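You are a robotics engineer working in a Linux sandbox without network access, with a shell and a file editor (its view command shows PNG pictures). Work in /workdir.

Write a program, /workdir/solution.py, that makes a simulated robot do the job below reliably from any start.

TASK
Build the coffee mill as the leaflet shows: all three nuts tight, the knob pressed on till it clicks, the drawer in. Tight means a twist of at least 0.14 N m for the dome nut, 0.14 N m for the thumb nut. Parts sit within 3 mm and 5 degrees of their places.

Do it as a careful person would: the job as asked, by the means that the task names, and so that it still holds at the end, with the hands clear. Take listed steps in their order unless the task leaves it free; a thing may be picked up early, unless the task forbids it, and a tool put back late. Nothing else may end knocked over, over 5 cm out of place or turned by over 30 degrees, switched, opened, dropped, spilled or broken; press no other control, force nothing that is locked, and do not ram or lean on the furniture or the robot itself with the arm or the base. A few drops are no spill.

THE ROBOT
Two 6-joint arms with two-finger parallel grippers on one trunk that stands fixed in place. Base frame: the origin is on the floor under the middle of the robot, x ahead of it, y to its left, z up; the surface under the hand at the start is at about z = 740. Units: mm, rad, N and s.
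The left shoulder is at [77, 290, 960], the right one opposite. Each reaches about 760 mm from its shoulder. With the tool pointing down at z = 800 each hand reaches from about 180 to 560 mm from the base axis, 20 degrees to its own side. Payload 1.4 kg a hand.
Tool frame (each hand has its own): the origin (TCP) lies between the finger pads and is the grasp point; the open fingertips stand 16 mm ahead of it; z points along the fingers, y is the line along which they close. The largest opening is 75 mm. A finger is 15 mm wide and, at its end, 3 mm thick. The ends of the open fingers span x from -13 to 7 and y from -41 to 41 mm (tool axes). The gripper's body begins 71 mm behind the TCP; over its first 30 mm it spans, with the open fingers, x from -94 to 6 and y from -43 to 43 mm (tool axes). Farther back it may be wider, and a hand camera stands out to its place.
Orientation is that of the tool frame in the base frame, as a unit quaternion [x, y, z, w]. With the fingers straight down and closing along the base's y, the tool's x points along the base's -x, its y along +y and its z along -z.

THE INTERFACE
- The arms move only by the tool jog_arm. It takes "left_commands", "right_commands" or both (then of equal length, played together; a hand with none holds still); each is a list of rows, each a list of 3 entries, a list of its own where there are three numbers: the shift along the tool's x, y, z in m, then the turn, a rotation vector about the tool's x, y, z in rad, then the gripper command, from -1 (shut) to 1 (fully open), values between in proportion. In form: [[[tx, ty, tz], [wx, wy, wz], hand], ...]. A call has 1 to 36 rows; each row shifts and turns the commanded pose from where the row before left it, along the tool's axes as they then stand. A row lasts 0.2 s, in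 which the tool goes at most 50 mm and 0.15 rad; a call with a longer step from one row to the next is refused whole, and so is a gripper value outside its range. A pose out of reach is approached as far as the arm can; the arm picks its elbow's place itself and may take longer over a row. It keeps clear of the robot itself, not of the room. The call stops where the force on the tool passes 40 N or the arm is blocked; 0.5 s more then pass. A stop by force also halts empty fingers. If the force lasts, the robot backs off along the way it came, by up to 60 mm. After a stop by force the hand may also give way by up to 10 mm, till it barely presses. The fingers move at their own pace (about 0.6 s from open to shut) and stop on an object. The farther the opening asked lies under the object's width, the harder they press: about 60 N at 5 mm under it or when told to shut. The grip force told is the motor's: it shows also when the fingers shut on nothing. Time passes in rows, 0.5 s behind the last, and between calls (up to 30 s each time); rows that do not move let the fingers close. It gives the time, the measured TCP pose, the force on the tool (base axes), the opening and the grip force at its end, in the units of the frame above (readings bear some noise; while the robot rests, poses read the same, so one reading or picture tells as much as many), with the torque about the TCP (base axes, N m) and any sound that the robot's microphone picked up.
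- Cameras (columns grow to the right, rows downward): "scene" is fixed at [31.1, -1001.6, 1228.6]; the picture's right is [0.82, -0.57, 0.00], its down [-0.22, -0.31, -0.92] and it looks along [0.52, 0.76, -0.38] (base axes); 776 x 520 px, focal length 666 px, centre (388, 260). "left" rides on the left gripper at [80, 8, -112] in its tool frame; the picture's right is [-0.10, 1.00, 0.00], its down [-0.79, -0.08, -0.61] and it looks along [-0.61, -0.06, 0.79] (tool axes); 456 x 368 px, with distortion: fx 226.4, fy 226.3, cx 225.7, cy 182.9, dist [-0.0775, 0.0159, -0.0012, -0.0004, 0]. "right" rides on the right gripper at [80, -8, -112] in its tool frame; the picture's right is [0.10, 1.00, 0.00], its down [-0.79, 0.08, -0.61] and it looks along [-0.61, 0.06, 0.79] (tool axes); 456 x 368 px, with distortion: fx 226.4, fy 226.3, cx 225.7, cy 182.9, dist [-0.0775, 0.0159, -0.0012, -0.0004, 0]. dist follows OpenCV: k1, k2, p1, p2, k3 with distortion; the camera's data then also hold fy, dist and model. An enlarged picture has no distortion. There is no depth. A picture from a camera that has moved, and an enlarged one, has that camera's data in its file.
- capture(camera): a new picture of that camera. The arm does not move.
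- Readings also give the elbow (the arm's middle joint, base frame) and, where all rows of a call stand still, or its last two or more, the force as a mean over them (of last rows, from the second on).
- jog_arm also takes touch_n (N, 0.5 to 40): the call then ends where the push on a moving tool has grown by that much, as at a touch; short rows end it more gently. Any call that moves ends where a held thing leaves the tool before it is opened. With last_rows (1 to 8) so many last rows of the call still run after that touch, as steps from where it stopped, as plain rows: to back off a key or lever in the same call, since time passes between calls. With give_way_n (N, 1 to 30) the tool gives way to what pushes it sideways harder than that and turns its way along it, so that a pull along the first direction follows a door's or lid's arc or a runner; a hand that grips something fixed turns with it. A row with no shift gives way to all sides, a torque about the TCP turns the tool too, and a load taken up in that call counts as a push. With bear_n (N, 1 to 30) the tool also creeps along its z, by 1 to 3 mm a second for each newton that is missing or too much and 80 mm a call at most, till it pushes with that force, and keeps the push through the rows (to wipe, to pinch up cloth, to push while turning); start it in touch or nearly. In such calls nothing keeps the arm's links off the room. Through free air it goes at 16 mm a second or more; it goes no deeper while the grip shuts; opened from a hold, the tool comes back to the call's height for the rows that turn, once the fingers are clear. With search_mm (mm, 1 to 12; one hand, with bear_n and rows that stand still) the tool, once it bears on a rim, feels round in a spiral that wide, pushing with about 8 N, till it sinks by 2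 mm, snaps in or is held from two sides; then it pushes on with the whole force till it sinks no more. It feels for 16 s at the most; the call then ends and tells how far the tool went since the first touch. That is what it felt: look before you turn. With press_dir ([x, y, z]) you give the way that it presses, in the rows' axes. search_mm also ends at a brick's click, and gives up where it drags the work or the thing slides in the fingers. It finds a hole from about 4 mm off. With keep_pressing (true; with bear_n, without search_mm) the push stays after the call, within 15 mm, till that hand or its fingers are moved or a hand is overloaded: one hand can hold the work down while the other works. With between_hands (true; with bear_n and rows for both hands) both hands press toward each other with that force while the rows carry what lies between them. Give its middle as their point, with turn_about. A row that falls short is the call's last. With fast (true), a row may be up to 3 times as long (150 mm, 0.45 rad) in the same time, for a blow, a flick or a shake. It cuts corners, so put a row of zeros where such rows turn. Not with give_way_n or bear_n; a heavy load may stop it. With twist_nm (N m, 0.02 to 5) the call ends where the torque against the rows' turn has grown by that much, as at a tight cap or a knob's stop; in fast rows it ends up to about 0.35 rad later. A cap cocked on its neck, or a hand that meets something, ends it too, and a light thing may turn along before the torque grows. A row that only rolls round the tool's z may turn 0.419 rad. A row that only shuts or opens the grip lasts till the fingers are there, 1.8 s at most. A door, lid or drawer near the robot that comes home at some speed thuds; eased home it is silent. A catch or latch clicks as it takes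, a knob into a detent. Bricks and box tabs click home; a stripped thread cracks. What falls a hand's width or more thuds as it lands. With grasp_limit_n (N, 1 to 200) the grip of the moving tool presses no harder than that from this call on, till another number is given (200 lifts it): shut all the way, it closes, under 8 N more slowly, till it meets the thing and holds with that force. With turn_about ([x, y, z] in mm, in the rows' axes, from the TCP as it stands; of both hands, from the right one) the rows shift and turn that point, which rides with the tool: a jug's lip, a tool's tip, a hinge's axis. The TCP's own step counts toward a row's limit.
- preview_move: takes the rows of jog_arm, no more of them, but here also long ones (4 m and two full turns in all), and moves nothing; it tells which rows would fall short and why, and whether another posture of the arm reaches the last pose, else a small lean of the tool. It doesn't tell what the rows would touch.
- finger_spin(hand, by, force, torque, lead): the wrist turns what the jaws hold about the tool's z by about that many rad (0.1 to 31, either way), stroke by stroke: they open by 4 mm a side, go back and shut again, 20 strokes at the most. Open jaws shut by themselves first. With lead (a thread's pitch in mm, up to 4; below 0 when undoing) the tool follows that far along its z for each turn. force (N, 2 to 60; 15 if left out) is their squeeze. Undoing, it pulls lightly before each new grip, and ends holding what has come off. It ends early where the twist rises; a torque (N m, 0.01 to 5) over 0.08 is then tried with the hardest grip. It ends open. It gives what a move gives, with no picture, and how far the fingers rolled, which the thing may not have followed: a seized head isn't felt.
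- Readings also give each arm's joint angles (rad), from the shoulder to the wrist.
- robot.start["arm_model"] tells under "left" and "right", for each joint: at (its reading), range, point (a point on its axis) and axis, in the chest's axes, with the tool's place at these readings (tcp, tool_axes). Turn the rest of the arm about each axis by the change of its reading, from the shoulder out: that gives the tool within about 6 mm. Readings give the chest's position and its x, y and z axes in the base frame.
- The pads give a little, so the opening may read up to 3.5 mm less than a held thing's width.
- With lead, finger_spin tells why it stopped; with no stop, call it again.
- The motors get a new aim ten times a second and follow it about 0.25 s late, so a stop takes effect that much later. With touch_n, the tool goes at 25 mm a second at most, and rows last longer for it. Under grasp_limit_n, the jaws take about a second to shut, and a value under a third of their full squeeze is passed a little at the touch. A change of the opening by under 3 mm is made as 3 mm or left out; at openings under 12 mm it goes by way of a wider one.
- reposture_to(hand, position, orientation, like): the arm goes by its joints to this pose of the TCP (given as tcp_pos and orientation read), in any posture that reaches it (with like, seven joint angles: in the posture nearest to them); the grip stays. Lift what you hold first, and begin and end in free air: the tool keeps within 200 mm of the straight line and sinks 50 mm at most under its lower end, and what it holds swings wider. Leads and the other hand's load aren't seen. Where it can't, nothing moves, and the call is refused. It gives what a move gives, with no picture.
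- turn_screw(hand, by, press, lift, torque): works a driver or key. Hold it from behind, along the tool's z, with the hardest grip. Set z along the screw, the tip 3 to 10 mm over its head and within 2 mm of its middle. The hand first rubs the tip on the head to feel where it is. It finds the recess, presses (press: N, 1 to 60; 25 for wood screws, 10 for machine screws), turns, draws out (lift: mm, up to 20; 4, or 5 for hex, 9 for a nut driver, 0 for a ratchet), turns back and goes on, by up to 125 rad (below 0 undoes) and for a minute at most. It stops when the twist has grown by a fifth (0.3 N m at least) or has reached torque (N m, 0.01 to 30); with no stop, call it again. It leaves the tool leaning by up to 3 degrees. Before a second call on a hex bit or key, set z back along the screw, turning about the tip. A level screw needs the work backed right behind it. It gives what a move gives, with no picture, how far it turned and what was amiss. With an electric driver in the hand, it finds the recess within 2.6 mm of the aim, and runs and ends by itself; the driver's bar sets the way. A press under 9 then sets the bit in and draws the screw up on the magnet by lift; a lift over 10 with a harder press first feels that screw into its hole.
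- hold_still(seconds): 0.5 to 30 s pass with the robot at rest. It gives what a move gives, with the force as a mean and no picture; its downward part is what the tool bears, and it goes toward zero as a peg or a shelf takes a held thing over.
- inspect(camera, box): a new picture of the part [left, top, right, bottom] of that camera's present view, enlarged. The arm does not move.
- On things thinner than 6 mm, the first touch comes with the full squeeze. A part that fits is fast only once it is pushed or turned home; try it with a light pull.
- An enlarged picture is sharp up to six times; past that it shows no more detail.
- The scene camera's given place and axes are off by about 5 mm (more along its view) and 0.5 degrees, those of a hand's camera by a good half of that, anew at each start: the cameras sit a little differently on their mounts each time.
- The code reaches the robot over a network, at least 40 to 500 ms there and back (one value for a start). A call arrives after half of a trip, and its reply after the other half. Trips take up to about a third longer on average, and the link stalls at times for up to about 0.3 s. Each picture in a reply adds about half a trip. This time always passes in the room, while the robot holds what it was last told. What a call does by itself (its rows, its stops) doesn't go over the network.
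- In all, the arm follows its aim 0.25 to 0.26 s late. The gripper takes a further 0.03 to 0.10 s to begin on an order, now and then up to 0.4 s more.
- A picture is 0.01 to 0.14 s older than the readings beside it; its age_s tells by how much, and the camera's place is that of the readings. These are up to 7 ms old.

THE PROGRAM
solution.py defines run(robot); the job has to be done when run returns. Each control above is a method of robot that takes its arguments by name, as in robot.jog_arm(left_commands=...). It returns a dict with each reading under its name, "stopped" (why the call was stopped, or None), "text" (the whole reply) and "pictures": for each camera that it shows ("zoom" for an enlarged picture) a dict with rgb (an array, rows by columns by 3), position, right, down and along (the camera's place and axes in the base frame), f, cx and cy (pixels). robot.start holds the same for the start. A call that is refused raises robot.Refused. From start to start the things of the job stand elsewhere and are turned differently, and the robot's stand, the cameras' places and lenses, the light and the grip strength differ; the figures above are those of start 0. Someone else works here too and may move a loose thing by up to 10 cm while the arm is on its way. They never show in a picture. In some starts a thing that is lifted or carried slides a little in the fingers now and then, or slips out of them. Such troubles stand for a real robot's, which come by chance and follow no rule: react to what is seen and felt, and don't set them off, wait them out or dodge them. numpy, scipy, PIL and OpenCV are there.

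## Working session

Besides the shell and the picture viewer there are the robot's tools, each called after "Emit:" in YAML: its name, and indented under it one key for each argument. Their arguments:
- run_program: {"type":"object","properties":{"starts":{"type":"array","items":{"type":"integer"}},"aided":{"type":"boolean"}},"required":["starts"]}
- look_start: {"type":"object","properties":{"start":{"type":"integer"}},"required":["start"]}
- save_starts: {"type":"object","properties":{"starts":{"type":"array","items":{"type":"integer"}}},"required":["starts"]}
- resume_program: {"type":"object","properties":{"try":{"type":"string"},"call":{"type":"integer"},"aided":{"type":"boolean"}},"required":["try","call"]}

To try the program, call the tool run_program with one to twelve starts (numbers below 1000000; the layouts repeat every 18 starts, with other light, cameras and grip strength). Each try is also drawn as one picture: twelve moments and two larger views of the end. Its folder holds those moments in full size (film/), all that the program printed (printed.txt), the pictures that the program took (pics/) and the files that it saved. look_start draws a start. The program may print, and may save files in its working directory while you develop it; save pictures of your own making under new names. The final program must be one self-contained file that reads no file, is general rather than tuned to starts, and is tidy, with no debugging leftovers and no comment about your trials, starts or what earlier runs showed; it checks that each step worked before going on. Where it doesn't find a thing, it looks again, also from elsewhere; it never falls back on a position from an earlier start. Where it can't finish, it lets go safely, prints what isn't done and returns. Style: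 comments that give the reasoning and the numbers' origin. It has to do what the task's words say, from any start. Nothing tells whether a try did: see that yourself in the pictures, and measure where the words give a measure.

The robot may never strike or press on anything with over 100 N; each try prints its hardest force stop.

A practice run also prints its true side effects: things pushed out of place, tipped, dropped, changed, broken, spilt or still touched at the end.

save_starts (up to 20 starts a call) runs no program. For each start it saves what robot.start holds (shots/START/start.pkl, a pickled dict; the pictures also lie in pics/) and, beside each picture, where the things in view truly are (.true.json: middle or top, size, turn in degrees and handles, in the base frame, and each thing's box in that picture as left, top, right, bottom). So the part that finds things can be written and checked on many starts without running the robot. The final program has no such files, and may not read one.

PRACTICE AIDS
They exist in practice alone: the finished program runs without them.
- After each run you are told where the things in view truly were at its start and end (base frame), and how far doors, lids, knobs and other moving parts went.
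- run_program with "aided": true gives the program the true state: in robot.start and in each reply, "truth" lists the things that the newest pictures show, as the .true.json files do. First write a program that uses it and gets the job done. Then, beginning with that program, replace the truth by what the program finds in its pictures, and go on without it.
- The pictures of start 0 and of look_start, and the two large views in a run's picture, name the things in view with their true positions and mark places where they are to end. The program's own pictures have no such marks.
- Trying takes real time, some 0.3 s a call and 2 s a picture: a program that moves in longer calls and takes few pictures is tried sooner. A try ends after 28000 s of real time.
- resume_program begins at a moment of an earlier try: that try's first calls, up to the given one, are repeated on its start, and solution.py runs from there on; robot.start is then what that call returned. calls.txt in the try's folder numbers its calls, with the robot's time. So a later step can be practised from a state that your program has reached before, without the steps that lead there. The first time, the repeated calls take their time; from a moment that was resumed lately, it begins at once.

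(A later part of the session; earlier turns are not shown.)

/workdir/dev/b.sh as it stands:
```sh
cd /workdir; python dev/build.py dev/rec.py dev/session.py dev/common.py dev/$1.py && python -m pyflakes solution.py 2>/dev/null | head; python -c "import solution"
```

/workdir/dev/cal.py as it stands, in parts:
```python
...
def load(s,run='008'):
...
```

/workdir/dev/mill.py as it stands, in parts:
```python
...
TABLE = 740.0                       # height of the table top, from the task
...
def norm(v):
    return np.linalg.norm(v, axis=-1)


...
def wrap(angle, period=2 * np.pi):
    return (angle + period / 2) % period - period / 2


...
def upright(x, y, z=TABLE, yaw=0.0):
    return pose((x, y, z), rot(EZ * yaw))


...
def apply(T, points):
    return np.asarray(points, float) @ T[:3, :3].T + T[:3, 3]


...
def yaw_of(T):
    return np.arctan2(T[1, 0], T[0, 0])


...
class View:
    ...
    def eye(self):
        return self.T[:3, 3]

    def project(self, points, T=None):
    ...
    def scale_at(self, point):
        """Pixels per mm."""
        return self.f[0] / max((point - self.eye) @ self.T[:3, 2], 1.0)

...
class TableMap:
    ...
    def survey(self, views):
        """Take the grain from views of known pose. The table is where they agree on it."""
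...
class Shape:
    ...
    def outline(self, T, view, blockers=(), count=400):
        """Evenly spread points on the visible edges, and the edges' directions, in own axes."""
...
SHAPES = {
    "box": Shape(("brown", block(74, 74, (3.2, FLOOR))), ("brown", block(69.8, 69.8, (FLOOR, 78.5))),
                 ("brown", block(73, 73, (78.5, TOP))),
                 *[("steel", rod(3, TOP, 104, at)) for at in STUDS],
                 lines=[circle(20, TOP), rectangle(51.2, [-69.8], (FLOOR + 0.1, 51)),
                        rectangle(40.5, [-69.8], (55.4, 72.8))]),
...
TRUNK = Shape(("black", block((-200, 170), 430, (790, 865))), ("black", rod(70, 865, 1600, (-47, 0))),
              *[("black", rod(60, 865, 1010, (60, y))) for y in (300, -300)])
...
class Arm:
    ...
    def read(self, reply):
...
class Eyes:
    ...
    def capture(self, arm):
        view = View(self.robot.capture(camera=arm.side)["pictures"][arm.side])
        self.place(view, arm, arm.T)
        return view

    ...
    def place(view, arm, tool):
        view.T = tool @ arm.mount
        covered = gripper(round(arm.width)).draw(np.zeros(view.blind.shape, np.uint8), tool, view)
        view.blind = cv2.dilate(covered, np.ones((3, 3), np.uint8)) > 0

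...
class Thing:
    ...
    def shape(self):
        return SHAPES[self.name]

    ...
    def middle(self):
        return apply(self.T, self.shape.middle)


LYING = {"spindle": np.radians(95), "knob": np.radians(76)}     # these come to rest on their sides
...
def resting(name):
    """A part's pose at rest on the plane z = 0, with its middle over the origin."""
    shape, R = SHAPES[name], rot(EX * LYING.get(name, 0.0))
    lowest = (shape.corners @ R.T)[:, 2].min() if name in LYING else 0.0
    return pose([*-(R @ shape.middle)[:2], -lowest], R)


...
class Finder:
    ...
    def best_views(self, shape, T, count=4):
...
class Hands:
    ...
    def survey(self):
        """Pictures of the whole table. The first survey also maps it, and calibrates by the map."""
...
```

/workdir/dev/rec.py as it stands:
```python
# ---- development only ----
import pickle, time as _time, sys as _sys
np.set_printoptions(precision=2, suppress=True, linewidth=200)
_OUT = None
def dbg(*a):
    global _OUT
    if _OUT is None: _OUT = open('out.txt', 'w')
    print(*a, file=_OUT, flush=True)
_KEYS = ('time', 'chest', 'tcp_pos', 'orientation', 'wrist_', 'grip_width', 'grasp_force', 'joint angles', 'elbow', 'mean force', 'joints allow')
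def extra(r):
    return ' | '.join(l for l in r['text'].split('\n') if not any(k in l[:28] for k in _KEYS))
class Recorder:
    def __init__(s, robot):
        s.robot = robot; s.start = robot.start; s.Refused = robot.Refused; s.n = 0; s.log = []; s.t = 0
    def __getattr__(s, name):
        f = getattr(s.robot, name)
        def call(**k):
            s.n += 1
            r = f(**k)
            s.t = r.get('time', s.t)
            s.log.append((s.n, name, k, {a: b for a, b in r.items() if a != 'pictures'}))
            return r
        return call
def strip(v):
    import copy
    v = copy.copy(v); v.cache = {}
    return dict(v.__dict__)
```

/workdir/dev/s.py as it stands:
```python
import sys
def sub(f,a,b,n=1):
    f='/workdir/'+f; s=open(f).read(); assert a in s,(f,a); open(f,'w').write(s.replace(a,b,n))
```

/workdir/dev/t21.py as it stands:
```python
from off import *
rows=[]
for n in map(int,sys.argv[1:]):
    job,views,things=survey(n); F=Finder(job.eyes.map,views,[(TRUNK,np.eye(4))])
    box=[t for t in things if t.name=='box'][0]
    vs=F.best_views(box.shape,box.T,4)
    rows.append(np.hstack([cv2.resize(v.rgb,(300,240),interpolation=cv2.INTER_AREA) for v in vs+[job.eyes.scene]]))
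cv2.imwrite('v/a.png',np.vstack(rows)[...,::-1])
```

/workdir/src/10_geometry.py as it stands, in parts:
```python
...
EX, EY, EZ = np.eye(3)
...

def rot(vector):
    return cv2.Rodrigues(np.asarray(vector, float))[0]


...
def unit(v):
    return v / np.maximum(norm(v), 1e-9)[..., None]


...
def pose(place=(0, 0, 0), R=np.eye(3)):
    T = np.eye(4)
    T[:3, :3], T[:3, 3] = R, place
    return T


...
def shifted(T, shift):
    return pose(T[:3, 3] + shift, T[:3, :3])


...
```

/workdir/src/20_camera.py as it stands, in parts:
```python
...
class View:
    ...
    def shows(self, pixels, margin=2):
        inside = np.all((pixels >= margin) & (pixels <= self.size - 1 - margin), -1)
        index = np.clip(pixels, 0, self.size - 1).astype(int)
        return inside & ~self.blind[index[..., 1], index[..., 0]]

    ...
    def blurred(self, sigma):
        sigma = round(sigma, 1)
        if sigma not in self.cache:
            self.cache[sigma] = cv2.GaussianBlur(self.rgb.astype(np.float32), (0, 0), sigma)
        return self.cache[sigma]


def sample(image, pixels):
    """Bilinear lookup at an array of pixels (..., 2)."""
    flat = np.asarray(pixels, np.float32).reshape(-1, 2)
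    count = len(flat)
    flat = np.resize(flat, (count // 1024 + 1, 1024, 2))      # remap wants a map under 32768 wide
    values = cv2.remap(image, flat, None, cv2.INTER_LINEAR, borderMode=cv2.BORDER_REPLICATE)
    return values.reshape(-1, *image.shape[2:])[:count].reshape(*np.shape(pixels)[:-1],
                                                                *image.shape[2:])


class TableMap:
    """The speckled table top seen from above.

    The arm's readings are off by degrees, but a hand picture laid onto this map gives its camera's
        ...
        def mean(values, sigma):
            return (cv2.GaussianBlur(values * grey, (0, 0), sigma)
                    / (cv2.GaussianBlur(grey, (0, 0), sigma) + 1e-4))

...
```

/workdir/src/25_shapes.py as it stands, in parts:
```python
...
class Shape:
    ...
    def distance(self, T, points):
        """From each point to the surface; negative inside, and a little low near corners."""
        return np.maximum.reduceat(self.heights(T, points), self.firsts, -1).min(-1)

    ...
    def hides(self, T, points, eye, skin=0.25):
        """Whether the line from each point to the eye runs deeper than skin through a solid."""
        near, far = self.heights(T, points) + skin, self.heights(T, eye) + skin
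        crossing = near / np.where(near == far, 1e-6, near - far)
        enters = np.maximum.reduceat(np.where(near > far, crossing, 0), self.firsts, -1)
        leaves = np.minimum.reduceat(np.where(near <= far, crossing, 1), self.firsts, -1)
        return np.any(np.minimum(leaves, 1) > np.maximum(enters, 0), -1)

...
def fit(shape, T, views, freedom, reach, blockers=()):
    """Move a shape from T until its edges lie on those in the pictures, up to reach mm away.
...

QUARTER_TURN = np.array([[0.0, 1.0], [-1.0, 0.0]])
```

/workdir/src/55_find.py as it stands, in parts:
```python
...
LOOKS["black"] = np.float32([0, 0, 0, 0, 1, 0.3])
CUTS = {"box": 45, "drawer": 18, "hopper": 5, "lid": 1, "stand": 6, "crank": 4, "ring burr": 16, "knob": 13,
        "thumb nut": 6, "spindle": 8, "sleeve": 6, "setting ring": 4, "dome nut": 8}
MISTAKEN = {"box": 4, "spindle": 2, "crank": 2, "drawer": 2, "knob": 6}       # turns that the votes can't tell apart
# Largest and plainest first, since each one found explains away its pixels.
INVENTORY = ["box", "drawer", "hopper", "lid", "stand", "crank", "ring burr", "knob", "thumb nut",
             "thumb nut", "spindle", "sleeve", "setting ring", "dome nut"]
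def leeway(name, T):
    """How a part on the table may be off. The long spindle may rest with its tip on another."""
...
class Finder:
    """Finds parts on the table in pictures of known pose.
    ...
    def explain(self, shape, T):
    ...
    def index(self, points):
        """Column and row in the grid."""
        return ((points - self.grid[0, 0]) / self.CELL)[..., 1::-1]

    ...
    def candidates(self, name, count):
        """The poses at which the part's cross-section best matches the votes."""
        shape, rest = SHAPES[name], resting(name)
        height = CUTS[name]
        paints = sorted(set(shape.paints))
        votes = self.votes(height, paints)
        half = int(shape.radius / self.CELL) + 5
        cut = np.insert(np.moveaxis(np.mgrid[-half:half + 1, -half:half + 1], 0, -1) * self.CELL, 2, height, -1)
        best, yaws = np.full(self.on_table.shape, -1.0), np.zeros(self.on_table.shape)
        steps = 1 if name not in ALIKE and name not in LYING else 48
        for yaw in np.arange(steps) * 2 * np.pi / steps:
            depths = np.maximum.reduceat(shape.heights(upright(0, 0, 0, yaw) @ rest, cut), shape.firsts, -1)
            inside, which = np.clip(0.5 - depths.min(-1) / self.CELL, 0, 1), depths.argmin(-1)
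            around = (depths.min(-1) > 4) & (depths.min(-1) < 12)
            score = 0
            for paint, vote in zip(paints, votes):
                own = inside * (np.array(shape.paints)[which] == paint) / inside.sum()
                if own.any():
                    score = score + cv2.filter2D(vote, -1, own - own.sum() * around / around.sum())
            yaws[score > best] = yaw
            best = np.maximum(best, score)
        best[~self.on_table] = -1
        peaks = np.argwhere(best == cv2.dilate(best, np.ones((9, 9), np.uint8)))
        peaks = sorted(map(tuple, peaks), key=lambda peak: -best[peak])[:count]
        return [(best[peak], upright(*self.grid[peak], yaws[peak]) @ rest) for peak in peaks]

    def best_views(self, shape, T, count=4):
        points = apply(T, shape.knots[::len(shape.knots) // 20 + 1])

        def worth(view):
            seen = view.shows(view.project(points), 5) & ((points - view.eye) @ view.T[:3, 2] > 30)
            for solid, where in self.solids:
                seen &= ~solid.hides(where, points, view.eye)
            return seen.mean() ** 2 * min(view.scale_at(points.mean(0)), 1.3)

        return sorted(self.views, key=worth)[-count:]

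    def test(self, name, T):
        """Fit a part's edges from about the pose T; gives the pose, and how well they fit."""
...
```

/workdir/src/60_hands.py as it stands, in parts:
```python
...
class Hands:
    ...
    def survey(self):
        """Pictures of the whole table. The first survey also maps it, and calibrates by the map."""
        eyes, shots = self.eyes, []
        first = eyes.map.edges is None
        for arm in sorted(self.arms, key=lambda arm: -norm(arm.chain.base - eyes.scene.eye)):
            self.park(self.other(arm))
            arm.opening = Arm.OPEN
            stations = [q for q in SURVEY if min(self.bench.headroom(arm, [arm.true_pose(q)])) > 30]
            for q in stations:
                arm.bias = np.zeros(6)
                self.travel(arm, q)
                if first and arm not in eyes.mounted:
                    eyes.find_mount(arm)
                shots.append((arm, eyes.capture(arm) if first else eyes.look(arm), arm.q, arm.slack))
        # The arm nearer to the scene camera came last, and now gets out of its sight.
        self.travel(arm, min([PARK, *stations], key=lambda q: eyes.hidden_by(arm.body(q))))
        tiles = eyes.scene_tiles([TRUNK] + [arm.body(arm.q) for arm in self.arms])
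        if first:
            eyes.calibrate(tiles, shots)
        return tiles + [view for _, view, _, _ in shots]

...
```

View /workdir/v/a.png

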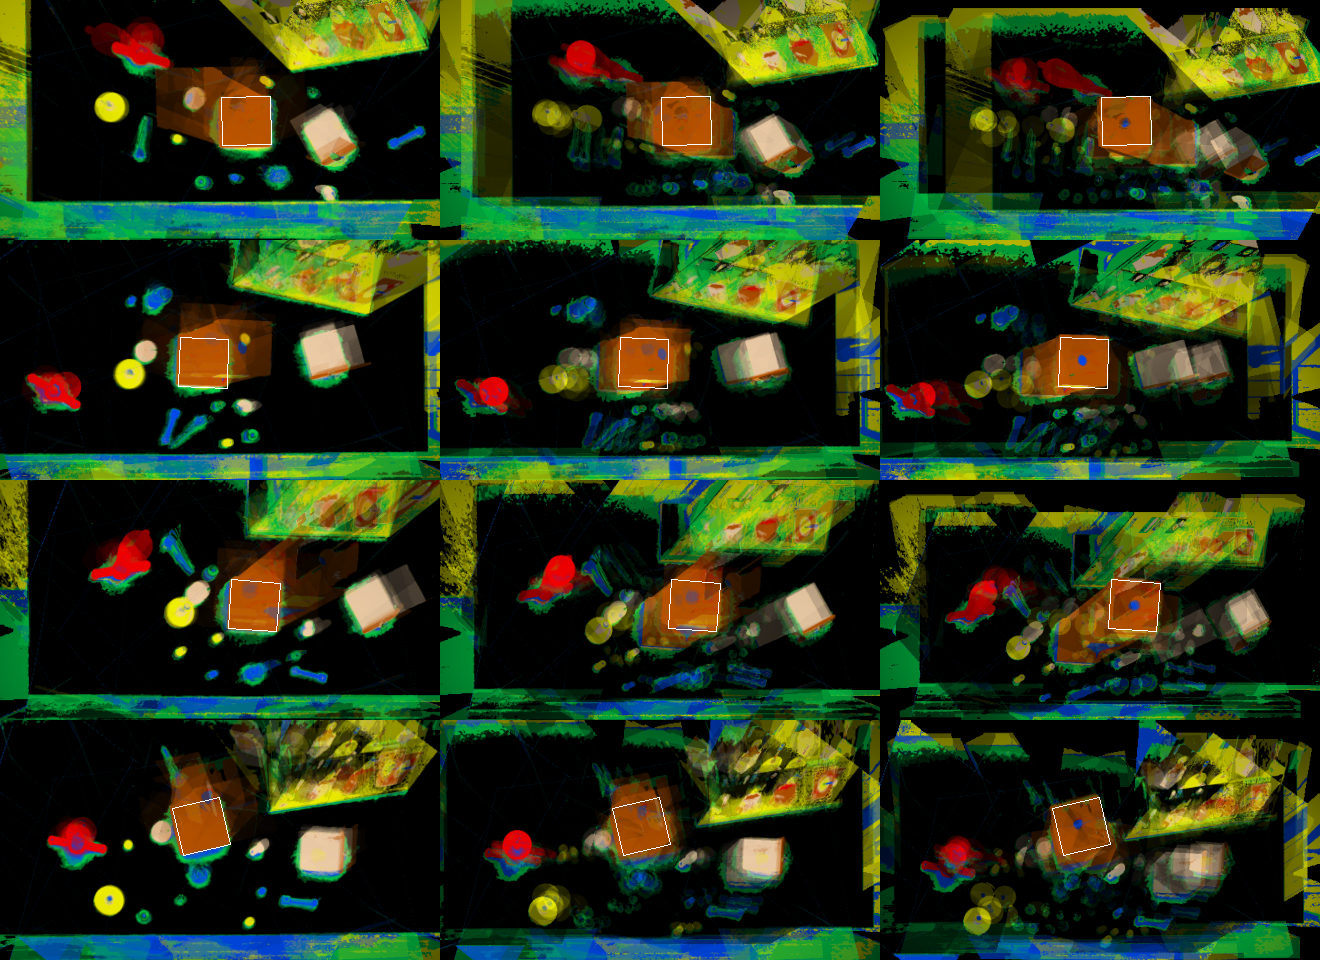

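```bash
cd /workdir; export OMP_NUM_THREADS=1 OPENBLAS_NUM_THREADS=1; python - <<'E'
s=open('src/55_find.py').read()
a=s.index('CUTS = {'); b=s.index('MISTAKEN')
s=s[:a]+'''LOOKS["any"] = np.ones(6, np.float32)
CUTS = {"box": (6, 84), "drawer": (4, 32), "hopper": (5, 40), "ring burr": (4, 30), "lid": (1,),
        "crank": (4,), "setting ring": (4,), "knob": (13,), "spindle": (8,)}
'''+s[b:]
a=s.index('        shape, rest = SHAPES[name], resting(name)'); b=s.index('        best[~self.on_table] = -1')
s=s[:a]+'''        shape, rest = SHAPES[name], resting(name)
        heights, paints = CUTS.get(name, (6,)), sorted(set(shape.paints))
        votes = [self.votes(height, ["any"] + paints) for height in heights]
        half = int(shape.radius / self.CELL) + 6
        flat = np.moveaxis(np.mgrid[-half:half + 1, -half:half + 1], 0, -1) * self.CELL
        best, yaws = np.full(self.on_table.shape, -1.0), np.zeros(self.on_table.shape)
        for turn in turns(48 if name in ALIKE or name in LYING else 1):
            score = 0
            for height, (other, *own) in zip(heights, votes):
                depths = np.maximum.reduceat(shape.heights(turn @ rest, np.insert(flat, 2, height, -1)),
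                                             shape.firsts, -1)
                depth, painted = depths.min(-1), np.array(shape.paints)[depths.argmin(-1)]
                inside, around = np.clip(0.5 - depth / self.CELL, 0, 1), (depth > 5) & (depth < 15)
                score = score - cv2.filter2D(other, -1, around / around.sum()) + sum(
                    cv2.filter2D(vote, -1, inside * (painted == paint) / inside.sum())
                    for paint, vote in zip(paints, own) if np.any(inside * (painted == paint)))
            yaws[score / len(heights) > best] = yaw_of(turn)
            best = np.maximum(best, score / len(heights))
'''+s[b:]
open('src/55_find.py','w').write(s)
open('dev/t22.py','w').write('''from off import *
import time
for n in map(int,sys.argv[1:]):
    job,views,things=survey(n); t=time.time(); F=Finder(job.eyes.map,views,[(TRUNK,np.eye(4))]); out=[]; used=[]
    for name in INVENTORY:
        C=F.candidates(name,25); ths=[x for x in things if x.name==name and x not in used]
        if not ths:
            T,b=F.test(name,C[0][1]); out.append(f'{name[:4]} ?{C[0][0]:.2f}/{C[1][0]:.2f} e{b:.2f}')
            if b>0.4: F.explain(SHAPES[name],T)
            continue
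        d=np.array([[norm((x.middle-apply(T,SHAPES[name].middle))[:2]) for x in ths] for v,T in C])
        ok=np.flatnonzero(d.min(1)<(45 if name in('spindle','box') else 20))
        if not len(ok): out.append(f'{name[:4]} NONE'); F.explain(SHAPES[name],ths[0].T); continue
        k=ok[0]; th=ths[d[k].argmin()]; used.append(th); T,b=F.test(name,C[k][1]); err=norm((th.middle-apply(T,SHAPES[name].middle))[:2])
        dy=0 if (name not in ALIKE and name!='spindle') else np.degrees(wrap(yaw_of(T)-yaw_of(th.T),2*np.pi/ALIKE.get(name,1)))
        bad=err>10 or abs(dy)>5
        if k or bad or b<0.5: out.append(f"{name[:4]} #{k} v{C[k][0]:.2f} d{d[k].min():.0f} e{b:.2f}"+(f" !!{err:.0f},{dy:.0f}" if bad else ''))
        F.explain(SHAPES[name],th.T if bad else T)
    print(n,f'{time.time()-t:.0f}s',' | '.join(out).replace('0.','.'),flush=True)
''')
E
sh dev/b.sh e11; python dev/t22.py `seq 18 26` > v/o1.txt & python dev/t22.py `seq 27 35` > v/o2.txt; wait; cat v/o1.txt v/o2.txt
```

```text
18 19s draw NONE | stan ?.54/.20 e.76 | ring #2 v.25 d4 e.31 | spin #2 v.43 d12 e.65 | dome #3 v.47 d14 e.36
19 18s box #0 v.32 d3 e.49 | stan ?.58/.43 e.79 | spin #3 v.41 d18 e.28 !!13,-174 | dome #6 v.50 d13 e.37
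20 17s draw NONE | stan ?.71/.41 e.84 | ring #4 v.27 d5 e.67 | spin #2 v.44 d4 e.66
21 16s box #0 v.21 d18 e.25 !!20,-3 | draw NONE | stan ?.46/.40 e.10 | ring #0 v.30 d19 e.32 !!13,0 | spin #5 v.39 d6 e.58 | dome #15 v.39 d12 e.47
22 18s draw NONE | stan ?.40/.39 e.11 | ring #6 v.30 d8 e.35 | spin #2 v.43 d7 e.69 | dome #1 v.60 d8 e.55
23 20s draw #2 v.33 d1 e.73 | stan ?.46/.33 e.86 | ring #0 v.29 d10 e.33 | spin #5 v.37 d8 e.54 | dome #8 v.49 d12 e.61
24 20s box #0 v.28 d6 e.62 !!6,180 | draw #2 v.35 d11 e.67 | stan ?.62/.40 e.83 | spin #4 v.44 d6 e.63 | sett #1 v.52 d6 e.72 | dome #2 v.56 d6 e.64
25 20s draw NONE | stan ?.68/.41 e.81 | ring #1 v.29 d11 e.38 | spin #4 v.35 d11 e.38 | dome #10 v.37 d12 e.33
26 17s draw #2 v.34 d1 e.71 | stan ?.60/.40 e.80 | ring #0 v.29 d9 e.43 | spin #6 v.38 d6 e.43 | dome #2 v.55 d0 e.67
27 19s draw NONE | stan ?.38/.17 e.11 | ring NONE | spin #1 v.56 d7 e.25 !!5,-178 | dome #1 v.65 d5 e.52
28 20s draw NONE | stan ?.44/.28 e.79 | ring #0 v.31 d5 e.35 | spin #0 v.52 d12 e.36 !!10,0 | sett #9 v.31 d17 e.25 !!14,0 | dome #10 v.39 d6 e.51
29 18s stan ?.44/.38 e.85 | ring #1 v.31 d12 e.33 | spin #3 v.40 d11 e.64 | dome #0 v.64 d11 e.33
30 15s draw #2 v.37 d14 e.14 !!12,-77 | stan ?.54/.42 e.87 | spin #6 v.42 d1 e.64 | dome #11 v.49 d0 e.63
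31 16s box #0 v.19 d4 e.63 !!3,-179 | draw NONE | stan ?.60/.41 e.84 | ring #1 v.33 d4 e.36 | spin #4 v.44 d6 e.30 | dome #23 v.34 d8 e.37
32 18s box #0 v.24 d4 e.60 !!3,179 | draw NONE | stan ?.60/.39 e.82 | ring #6 v.28 d6 e.36 | spin #0 v.55 d4 e.35 | dome #2 v.57 d4 e.40
33 20s draw #0 v.32 d14 e.27 !!6,-6 | stan ?.51/.44 e.86 | ring #1 v.31 d10 e.35 | spin #0 v.50 d3 e.41 | sett #2 v.48 d5 e.79 | dome #1 v.55 d3 e.53
34 17s draw #2 v.34 d6 e.64 | stan ?.68/.40 e.87 | ring #2 v.34 d7 e.36 | spin #2 v.52 d10 e.62 | dome #2 v.62 d9 e.45
35 17s box #0 v.24 d4 e.65 !!3,180 | draw NONE | stan ?.64/.36 e.84 | ring #3 v.27 d3 e.67 | spin #2 v.44 d13 e.31 !!6,-10 | dome #2 v.53 d10 e.41
```

```bash
cd /workdir; export OMP_NUM_THREADS=1 OPENBLAS_NUM_THREADS=1; cat > dev/t23.py <<'E'
from off import *
def crop(v,shape,T,size=180):
    c=v.project(apply(T,shape.middle)); r=max(shape.radius*v.scale_at(apply(T,shape.middle))*1.3,22); s=size/(2*r)
    M=np.array([[s,0,size/2-s*c[0]],[0,s,size/2-s*c[1]]]); im=cv2.warpAffine(v.rgb,M,(size,size),flags=cv2.INTER_CUBIC)
    p,_=shape.outline(T,v,count=120)
    for x,y in np.rint((v.project(apply(T,p))-c)*s+size/2).astype(int):
        if 0<=x<size and 0<=y<size: im[y,x]=(0,255,0)
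    return im
if __name__=='__main__':
  cells=[]
  for spec in sys.argv[1:]:
    n,name=spec.split(':'); name=[k for k in SHAPES if k.startswith(name)][0]
    job,views,things=survey(int(n)); F=Finder(job.eyes.map,views,[(TRUNK,np.eye(4))])
    for t in things:
        if t.name in('box','drawer','hopper') and t.name!=name: F.explain(t.shape,t.T)
    th=[t for t in things if t.name==name][0]; C=F.candidates(name,25)
    v,T0=min(C,key=lambda c:norm(apply(c[1],th.shape.middle)-th.middle)); T,b=F.test(name,T0)
    T1,b1=F.test(name,upright(*th.middle[:2],TABLE,yaw_of(th.T))@resting(name))
    print(spec,round(v,2),round(b,2),(apply(T,th.shape.middle)-th.middle).round(),'from truth',round(b1,2),(apply(T1,th.shape.middle)-th.middle).round())
    cells.append(np.hstack([crop(v,th.shape,T) for v in F.best_views(th.shape,T)]))
  cv2.imwrite('v/a.png',np.vstack([np.hstack(cells[k:k+2]) for k in range(0,len(cells),2)])[...,::-1])
E
python dev/t23.py 18:ring 27:ring 19:dome 25:dome 31:spin 35:spin 18:draw 21:box 28:sett 21:draw
```

```text
18:ring 0.25 0.31 [-2. -3.  0.] from truth 0.56 [-5.  3.  0.]
27:ring 0.29 0.21 [-14.  13.   0.] from truth 0.6 [ 3. -0.  0.]
19:dome 0.5 0.37 [-8.  5.  0.] from truth 0.57 [-3.  2.  0.]
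25:dome 0.37 0.33 [-7.  3.  0.] from truth 0.49 [-1.  1.  0.]
31:spin 0.44 0.3 [-1.  2.  0.] from truth 0.64 [0. 2. 0.]
35:spin 0.44 0.31 [-6.  2. -2.] from truth 0.71 [-2.  1.  0.]
18:draw 0.39 0.16 [20. 10.  0.] from truth 0.59 [-5.  3.  0.]
21:box 0.22 0.69 [-5.  1.  2.] from truth 0.69 [-5.  1.  2.]
28:sett 0.31 0.25 [-11. -10.   0.] from truth 0.62 [-3. -0.  0.]
21:draw 0.39 0.21 [-36.   5.   0.] from truth 0.59 [-4. -0.  0.]
```

View /workdir/v/a.png

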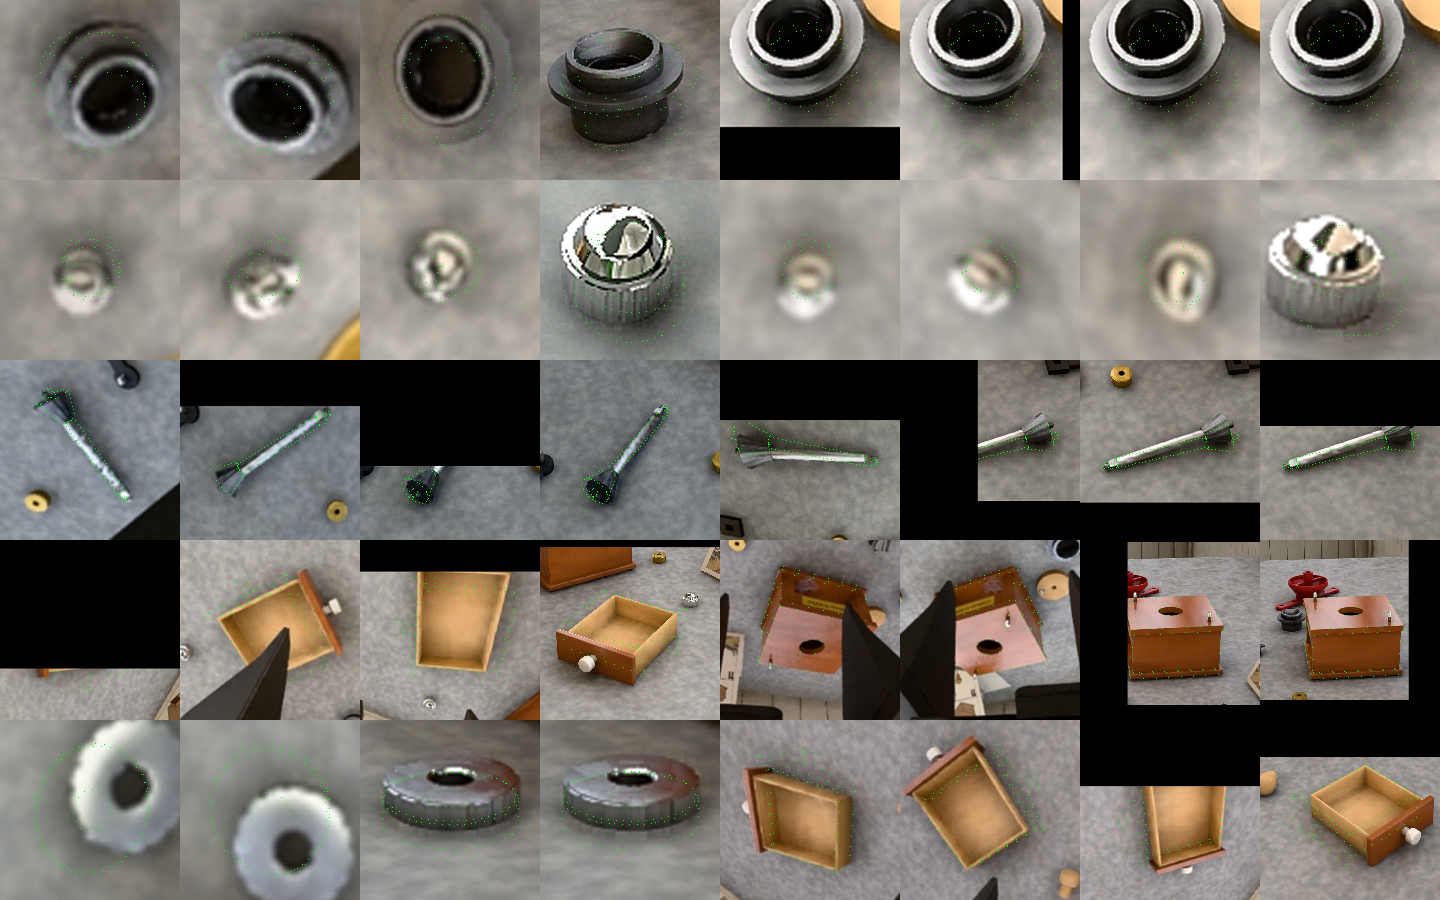

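```bash
cd /workdir; export OMP_NUM_THREADS=1 OPENBLAS_NUM_THREADS=1; python - <<'E'
import sys; sys.path.insert(0,'dev')
from s import sub
sub('src/25_shapes.py','''QUARTER_TURN = np.array''','''def agreement(shape, T, views, turnings, shifts, blockers=(), grain=1.2):
    """How well the pictures' edges run along a shape's outline: 1 if all do, 0 if by chance.

    It is given for each small turn about the vertical (rows) and each shift (columns)."""
    middle, total, count = apply(T, shape.middle), np.zeros((len(turnings), len(shifts))), 20
    for view in views:
        points, along = shape.outline(T, view, blockers, 150)
        if len(points) < 8:
            continue
        shrink = min(1 / (grain * view.scale_at(middle)), 1)
        field = view.edge_field(2 ** (round(2 * np.log2(shrink)) / 2))
        moves = view.project(middle + shifts) - view.project(middle)
        for row, angle in zip(total, turnings):
            S = pose(middle, rot(EZ * angle)) @ shifted(T, -middle)
            pixels = view.project(apply(S, points))
            x, y = unit(view.project(apply(S, points + 0.1 * along)) - pixels).T
            values = sample(field, (pixels + moves[:, None] + 0.5) * field.shape[1::-1] / view.size - 0.5)
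            row += np.einsum("spk,pk->s", values, np.c_[y * y - x * x, -2 * x * y])
        count += len(points)
    return total / count


QUARTER_TURN = np.array''')
sub('src/20_camera.py','''        return self.cache[sigma]
''','''        return self.cache[sigma]

    def edge_field(self, shrink):
        """At each pixel of the shrunk picture, its slope's direction as a doubled angle; the
        length is near 1 on a clear edge, and near 0 in the table's grain."""
        if -shrink not in self.cache:
            small = cv2.resize(self.rgb, None, fx=shrink, fy=shrink, interpolation=cv2.INTER_AREA)
            light = np.log(cv2.GaussianBlur(small.astype(np.float32), (0, 0), 0.7) + 15)
            x, y = (cv2.Sobel(light, -1, *order) / 4 for order in ((1, 0), (0, 1)))
            field = np.dstack([(x * x - y * y).mean(-1), (2 * x * y).mean(-1)])
            field /= (x * x + y * y).mean(-1, keepdims=True) + 0.1 ** 2
            field[cv2.resize(np.uint8(self.blind), field.shape[1::-1]) > 0] = 0
            field[[0, -1]] = field[:, [0, -1]] = 0
            self.cache[-shrink] = field
        return self.cache[-shrink]
''')
s=open('src/55_find.py').read()
a=s.index('        half = int(shape.radius / self.CELL) + 6'); b=s.index('        best[~self.on_table] = -1')
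s=s[:a]+'''        half = int((shape.radius + 40) / self.CELL)
        flat = np.moveaxis(np.mgrid[-half:half + 1, -half:half + 1], 0, -1) * self.CELL
        best, yaws = np.full(self.on_table.shape, -9.0), np.zeros(self.on_table.shape)
        for turn in turns(36 if name in ALIKE or name in LYING else 1):
            score = 0
            for height, (other, *own) in zip(heights, votes):
                depths = np.maximum.reduceat(shape.heights(turn @ rest, np.insert(flat, 2, height, -1)),
                                             shape.firsts, -1)
                depth, painted = depths.min(-1), np.array(shape.paints)[depths.argmin(-1)]
                inside, near, far = (weight / weight.sum() for weight in (
                    np.clip(0.5 - depth / self.CELL, 0, 1), abs(depth - 8) < 4, abs(depth - 30) < 10))
                # Just outside there is other paint, and farther out mostly bare table.
                score = score - 0.7 * cv2.filter2D(other, -1, far)
                for paint, vote in zip(paints, own):
                    share = inside * (painted == paint)
                    if share.any():
                        score = score + cv2.filter2D(vote, -1, share - share.sum() * near)
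            yaws[score / len(heights) > best] = yaw_of(turn)
            best = np.maximum(best, score / len(heights))
'''+s[b:].replace("best[~self.on_table] = -1","best[~self.on_table] = -9")
a=s.index('    def best_views')
s=s[:a]+'''    def best_views(self, shape, T, count=5):
        """The views that show most of a shape, and only one of them from each place."""
        points = apply(T, shape.knots[::len(shape.knots) // 20 + 1])

        def worth(view):
            seen = view.shows(view.project(points), 5) & ((points - view.eye) @ view.T[:3, 2] > 30)
            for solid, where in self.solids:
                seen[seen] = ~solid.hides(where, points[seen], view.eye)
            return seen.mean() ** 2 * min(view.scale_at(points.mean(0)), 1.3)

        best = {tuple(view.eye.round()): (value, view)
                for value, view in sorted(((worth(view), view) for view in self.views), key=first)}
        return [view for value, view in sorted(best.values(), key=first)[-count:] if value > 0.1]

    def test(self, name, T):
        """Seek a part's edges round about the pose T; gives how well they agree, and the pose."""
        shape, middle = SHAPES[name], apply(T, SHAPES[name].middle)
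        views = self.best_views(shape, T)
        blockers = [solid for solid in self.solids if solid[0].distance(solid[1], middle) < 200]
        grain = np.clip(shape.radius / 35, 1.2, 3)
        shifts = np.insert(np.mgrid[-8:9, -8:9].reshape(2, -1).T, 2, 0, 1) * 1.7 * grain
        turnings = np.arange(-4, 5) * 1.7 * grain / shape.radius if name in ALIKE or name in LYING else [0]
        results = []
        for turn in turns(MISTAKEN.get(name, 1)):
            start = pose(middle) @ turn @ shifted(T, -middle)
            scores = agreement(shape, start, views, turnings, shifts, blockers, grain)
            row, column = np.unravel_index(scores.argmax(), scores.shape)
            start = pose(middle + shifts[column], rot(EZ * turnings[row])) @ shifted(start, -middle)
            results.append((scores.max(), start))
        for k, (_, start) in enumerate(results := sorted(results, key=first)[-2:]):
            start = fit(shape, start, views, leeway(name, start), 4, blockers)[0]
            results[k] = agreement(shape, start, views, [0], np.zeros((1, 3)), blockers).item(), start
        return max(results, key=first)

    def find(self, name):
        results = [(*self.test(name, T), vote) for vote, T in self.candidates(name, 8)]
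        return sorted(results, key=lambda result: -result[0] - 0.5 * result[2])
'''
s=s.replace('"drawer": 2, "knob": 6','"drawer": 4, "knob": 6')
open('src/55_find.py','w').write(s)
sub('src/10_geometry.py','''def rot(vector):''','''def first(entry):
    return entry[0]


def rot(vector):''')
sub('src/60_hands.py','first = eyes.map.edges is None','new = eyes.map.edges is None')
sub('src/60_hands.py','if first and arm not in','if new and arm not in')
sub('src/60_hands.py','eyes.capture(arm) if first else','eyes.capture(arm) if new else')
sub('src/60_hands.py','''        if first:
            eyes.calibrate''','''        if new:
            eyes.calibrate''')
open('dev/t22.py','w').write('''from off import *
import time
for n in map(int,sys.argv[1:]):
    job,views,things=survey(n); t=time.time(); F=Finder(job.eyes.map,views,[(TRUNK,np.eye(4))]); out=[]; used=[]; log=[]
    for name in INVENTORY:
        C=F.candidates(name,8); R=[(*F.test(name,T),v) for v,T in C]; ths=[x for x in things if x.name==name and x not in used]
        mid=lambda T: apply(T,SHAPES[name].middle)
        if not ths:
            R.sort(key=lambda r:-r[0]-.5*r[2]); log+=[(name,norm(mid(r[1])-mid(R[0][1]))<10,r[0],r[2],k,0) for k,r in enumerate(R)]
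            if R[0][0]<.4: out.append(f'{name[:4]} ? e{R[0][0]:.2f} v{R[0][2]:.2f}')
            else: F.explain(SHAPES[name],R[0][1])
            continue
        def err(T,th): return norm((th.middle-mid(T))[:2]), 0 if (name not in ALIKE and name!='spindle') else np.degrees(wrap(yaw_of(T)-yaw_of(th.T),2*np.pi/ALIKE.get(name,1)))
        good=[next((th for th in ths if err(T,th)[0]<10 and abs(err(T,th)[1])<5),None) for _,T,_ in R]
        log+=[(name,g is not None,r[0],r[2],k,min(err(r[1],th)[0] for th in ths)) for k,(r,g) in enumerate(zip(R,good))]
        k=max(range(len(R)),key=lambda k:R[k][0]+.5*R[k][2])
        if good[k] is None:
            j=next((j for j,g in enumerate(good) if g),None); out.append(f"{name[:4]} WRONG e{R[k][0]:.2f} v{R[k][2]:.2f} {err(R[k][1],ths[0])[0]:.0f},{err(R[k][1],ths[0])[1]:.0f} "+('none' if j is None else f'true #{j} e{R[j][0]:.2f} v{R[j][2]:.2f}'))
            F.explain(SHAPES[name],ths[0].T if j is None else R[j][1]); used.append(ths[0] if j is None else good[j])
        else: F.explain(SHAPES[name],R[k][1]); used.append(good[k])
    pickle.dump(log,open(f'v/log{n}.pkl','wb'))
    print(n,f'{time.time()-t:.0f}s',' | '.join(out).replace('0.','.'),flush=True)
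''')
open('dev/t24.py','w').write('''import pickle,numpy as np
L=[(n,*e) for n in range(18,36) for e in pickle.load(open(f'/workdir/v/log{n}.pkl','rb'))]
for name in dict.fromkeys(e[1] for e in L):
    T=[max((e for e in L if e[0]==n and e[1]==name and e[2]),key=lambda e:e[3],default=None) for n in range(18,36)]; T=[e for e in T if e]
    F=[e for e in L if e[1]==name and not e[2] and (e[6]>30 or e[6]==0)]
    f=lambda a,q: np.percentile(a,q).round(2)
    print(f'{name:13}',len(T),'true e',f([e[3] for e in T],[0,10,50]),'v',f([e[4] for e in T],[0,50]),'rank',max(min(x[5] for x in L if x[:3]==e[:3]) for e in T),'| false e',f([e[3] for e in F],[50,95,100]),'v',f([e[4] for e in F],[50,100]))
''')
E
cat > dev/f.sh <<'E'
cd /workdir; export OMP_NUM_THREADS=1 OPENBLAS_NUM_THREADS=1
sh dev/b.sh e11; python dev/t22.py `seq 18 26` > v/o1.txt & python dev/t22.py `seq 27 35` > v/o2.txt; wait; cat v/o1.txt v/o2.txt; python dev/t24.py
E
sh dev/f.sh
```

```text
18 32s dome WRONG e.33 v.36 216,0 true #1 e.24 v.41Traceback (most recent call last):
  File "/workdir/dev/t22.py", line 6, in <module>
    C=F.candidates(name,8); R=[(*F.test(name,T),v) for v,T in C]; ths=[x for x in things if x.name==name and x not in used]
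                                 ~~~~~~^^^^^^^^
  File "/workdir/solution.py", line 1484, in test
    start = fit(shape, start, views, leeway(name, start), 4, blockers)[0]
            ~~~^^^^^^^^^^^^^^^^^^^^^^^^^^^^^^^^^^^^^^^^^^^^^^^^^^^^^^^
  File "/workdir/solution.py", line 488, in fit
    rounds = int(np.log(max(reach * max(scales) / 2.5, 1)) / np.log(1.5)) + 3
                                    ~~~^^^^^^^^
ValueError: max() iterable argument is empty
Traceback (most recent call last):
  File "/workdir/dev/t22.py", line 6, in <module>
    C=F.candidates(name,8); R=[(*F.test(name,T),v) for v,T in C]; ths=[x for x in things if x.name==name and x not in used]
                                 ~~~~~~^^^^^^^^
  File "/workdir/solution.py", line 1484, in test
    start = fit(shape, start, views, leeway(name, start), 4, blockers)[0]
            ~~~^^^^^^^^^^^^^^^^^^^^^^^^^^^^^^^^^^^^^^^^^^^^^^^^^^^^^^^
  File "/workdir/solution.py", line 488, in fit
    rounds = int(np.log(max(reach * max(scales) / 2.5, 1)) / np.log(1.5)) + 3
                                    ~~~^^^^^^^^
ValueError: max() iterable argument is empty
Traceback (most recent call last):
  File "/workdir/dev/t24.py", line 2, in <module>
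    L=[(n,*e) for n in range(18,36) for e in pickle.load(open(f'/workdir/v/log{n}.pkl','rb'))]
                                                         ~~~~^^^^^^^^^^^^^^^^^^^^^^^^^^^^^^^
FileNotFoundError: [Errno 2] No such file or directory: '/workdir/v/log19.pkl'
```

```bash
cd /workdir; sed -i 's/max(reach \* max(scales) \/ 2.5, 1)/max(reach * max(scales, default=0) \/ 2.5, 1)/' src/25_shapes.py; sh dev/f.sh
```

```text
18 30s dome WRONG e.33 v.36 216,0 true #1 e.24 v.41
19 29s box WRONG e.52 v.24 4,-90 none | dome WRONG e.46 v.36 342,0 true #6 e.19 v.41
20 32s dome WRONG e.38 v.48 248,0 true #0 e.35 v.53
21 30s box WRONG e.63 v.22 5,180 none | spin WRONG e.46 v.45 201,-1 true #6 e.40 v.33 | dome WRONG e.31 v.42 577,0 none
22 33s box WRONG e.55 v.24 4,-90 none | spin WRONG e.30 v.39 458,-72 none | dome WRONG e.45 v.49 98,0 true #3 e.34 v.46
23 29s spin WRONG e.36 v.49 342,2 true #6 e.34 v.33 | dome WRONG e.39 v.49 231,0 none
24 33s spin WRONG e.32 v.38 428,-118 none | dome WRONG e.39 v.47 367,0 true #6 e.35 v.42
25 28s spin WRONG e.28 v.41 385,80 none | dome WRONG e.46 v.36 96,0 none
26 23s 
27 32s dome WRONG e.50 v.46 396,0 true #0 e.25 v.56
28 30s box WRONG e.07 v-.02 596,173 none | sett WRONG e.45 v.27 125,0 none | dome WRONG e.48 v.44 549,0 none
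29 31s dome WRONG e.40 v.61 261,0 true #1 e.14 v.57
30 31s dome WRONG e.36 v.43 540,0 none
31 30s dome WRONG e.37 v.48 109,0 none
32 30s dome WRONG e.47 v.47 235,0 true #2 e.19 v.47
33 31s dome WRONG e.45 v.42 582,0 true #1 e.34 v.47
34 31s box WRONG e.53 v.25 5,90 none | dome WRONG e.38 v.41 294,0 true #3 e.33 v.50
35 25s dome WRONG e.36 v.45 240,0 true #6 e.30 v.41
box           13 true e [0.53 0.54 0.57] v [0.1  0.18] rank 0 | false e [0.03 0.11 0.18] v [-0.01  0.03]
drawer        18 true e [0.57 0.61 0.65] v [0.34 0.49] rank 0 | false e [0.06 0.13 0.2 ] v [0.07 0.22]
hopper        18 true e [0.64 0.65 0.71] v [0.26 0.37] rank 0 | false e [0.02 0.06 0.14] v [-0.    0.06]
lid           18 true e [0.64 0.68 0.73] v [0.63 0.78] rank 0 | false e [0.09 0.21 0.27] v [0.04 0.17]
stand         18 true e [0.67 0.71 0.77] v [0.29 0.69] rank 0 | false e [0.08 0.24 0.45] v [0.   0.51]
crank         18 true e [0.54 0.58 0.62] v [0.31 0.7 ] rank 1 | false e [0.23 0.45 0.53] v [0.23 0.47]
ring burr     18 true e [0.47 0.54 0.56] v [0.22 0.3 ] rank 5 | false e [0.07 0.19 0.3 ] v [0.21 0.45]
knob          18 true e [0.31 0.43 0.5 ] v [0.46 0.75] rank 0 | false e [0.15 0.24 0.3 ] v [0.02 0.26]
thumb nut     18 true e [0.66 0.68 0.71] v [0.59 0.74] rank 0 | false e [0.13 0.36 0.5 ] v [0.11 0.35]
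spindle       15 true e [0.34 0.36 0.44] v [0.33 0.38] rank 7 | false e [0.22 0.36 0.46] v [0.37 0.55]
sleeve        18 true e [0.7  0.7  0.75] v [0.57 0.73] rank 0 | false e [0.18 0.39 0.46] v [0.24 0.55]
setting ring  17 true e [0.61 0.69 0.75] v [0.31 0.55] rank 5 | false e [0.1  0.45 0.62] v [0.37 0.58]
dome nut      12 true e [0.14 0.19 0.29] v [0.41 0.47] rank 6 | false e [0.09 0.45 0.5 ] v [0.44 0.61]
```

```bash
cd /workdir; export OMP_NUM_THREADS=1 OPENBLAS_NUM_THREADS=1; cat > dev/t25.py <<'E'
from off import *
from t23 import crop
cells=[]
for spec in sys.argv[1:]:
    n,name=spec.split(':'); name=[k for k in SHAPES if k.startswith(name)][0]
    job,views,things=survey(int(n)); F=Finder(job.eyes.map,views,[(TRUNK,np.eye(4))])
    for nm in INVENTORY[:INVENTORY.index(name)]:
        ths=[t for t in things if t.name==nm]
        if nm=='stand': F.explain(SHAPES[nm],F.find(nm)[0][1])
        for t in ths: F.explain(t.shape,t.T)
    e,T,v=F.find(name)[0]; m=apply(T,SHAPES[name].middle); vs=F.best_views(SHAPES[name],T)
    th=[t for t in things if t.name==name][0]; T1=upright(*th.middle[:2],TABLE,yaw_of(th.T))@resting(name); e1,T1=F.test(name,T1)
    print(spec,round(e,2),round(v,2),m.round(),'inside',job.eyes.map.inside(m).round(),len(vs),'| truth',round(e1,2),(apply(T1,th.shape.middle)-th.middle).round())
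    ims=[crop(v,SHAPES[name],T,140) for v in vs[-3:]]; ims+=[np.zeros((140,140,3),np.uint8)]*(3-len(ims))
    ims+=[crop(v,SHAPES[name],T1,140) for v in F.best_views(th.shape,T1)[-2:]]; ims+=[np.zeros((140,140,3),np.uint8)]*(5-len(ims))
    cells.append(np.hstack(ims))
cv2.imwrite('v/a.png',np.vstack([np.hstack(cells[k:k+2]) for k in range(0,len(cells),2)])[...,::-1])
E
python dev/t25.py 19:dome 22:dome 27:dome 29:dome 32:dome 25:dome 21:spin 22:spin 28:box 28:sett
```

```text
19:dome 0.41 0.35 [662. 303. 749.] inside 235.0 5 | truth 0.2 [-3.  2.  0.]
22:dome 0.34 0.46 [401.  -8. 749.] inside 202.0 5 | truth 0.3 [-3.  0.  0.]
27:dome 0.43 0.47 [610.  98. 749.] inside 273.0 2 | truth 0.31 [ 3. -2.  0.]
29:dome 0.26 0.5 [ 447. -356.  749.] inside 193.0 1 | truth 0.2 [3. 4. 0.]
32:dome 0.5 0.44 [451.  35. 749.] inside 151.0 0 | truth 0.22 [ 3. -1.  0.]
25:dome 0.5 0.36 [336. 135. 749.] inside 80.0 5 | truth 0.27 [0. 2. 0.]
21:spin 0.46 0.45 [613.  71. 749.] inside 267.0 1 | truth 0.39 [-5.  0. -0.]
22:spin 0.35 0.38 [515. -27. 747.] inside 317.0 5 | truth 0.47 [-4.  1.  0.]
28:box 0.07 -0.02 [ 470. -700.  794.] inside -4.0 2 | truth 0.56 [-4.  1.  2.]
28:sett 0.45 0.27 [551. -50. 744.] inside 259.0 0 | truth 0.7 [-3.  0.  0.]
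```

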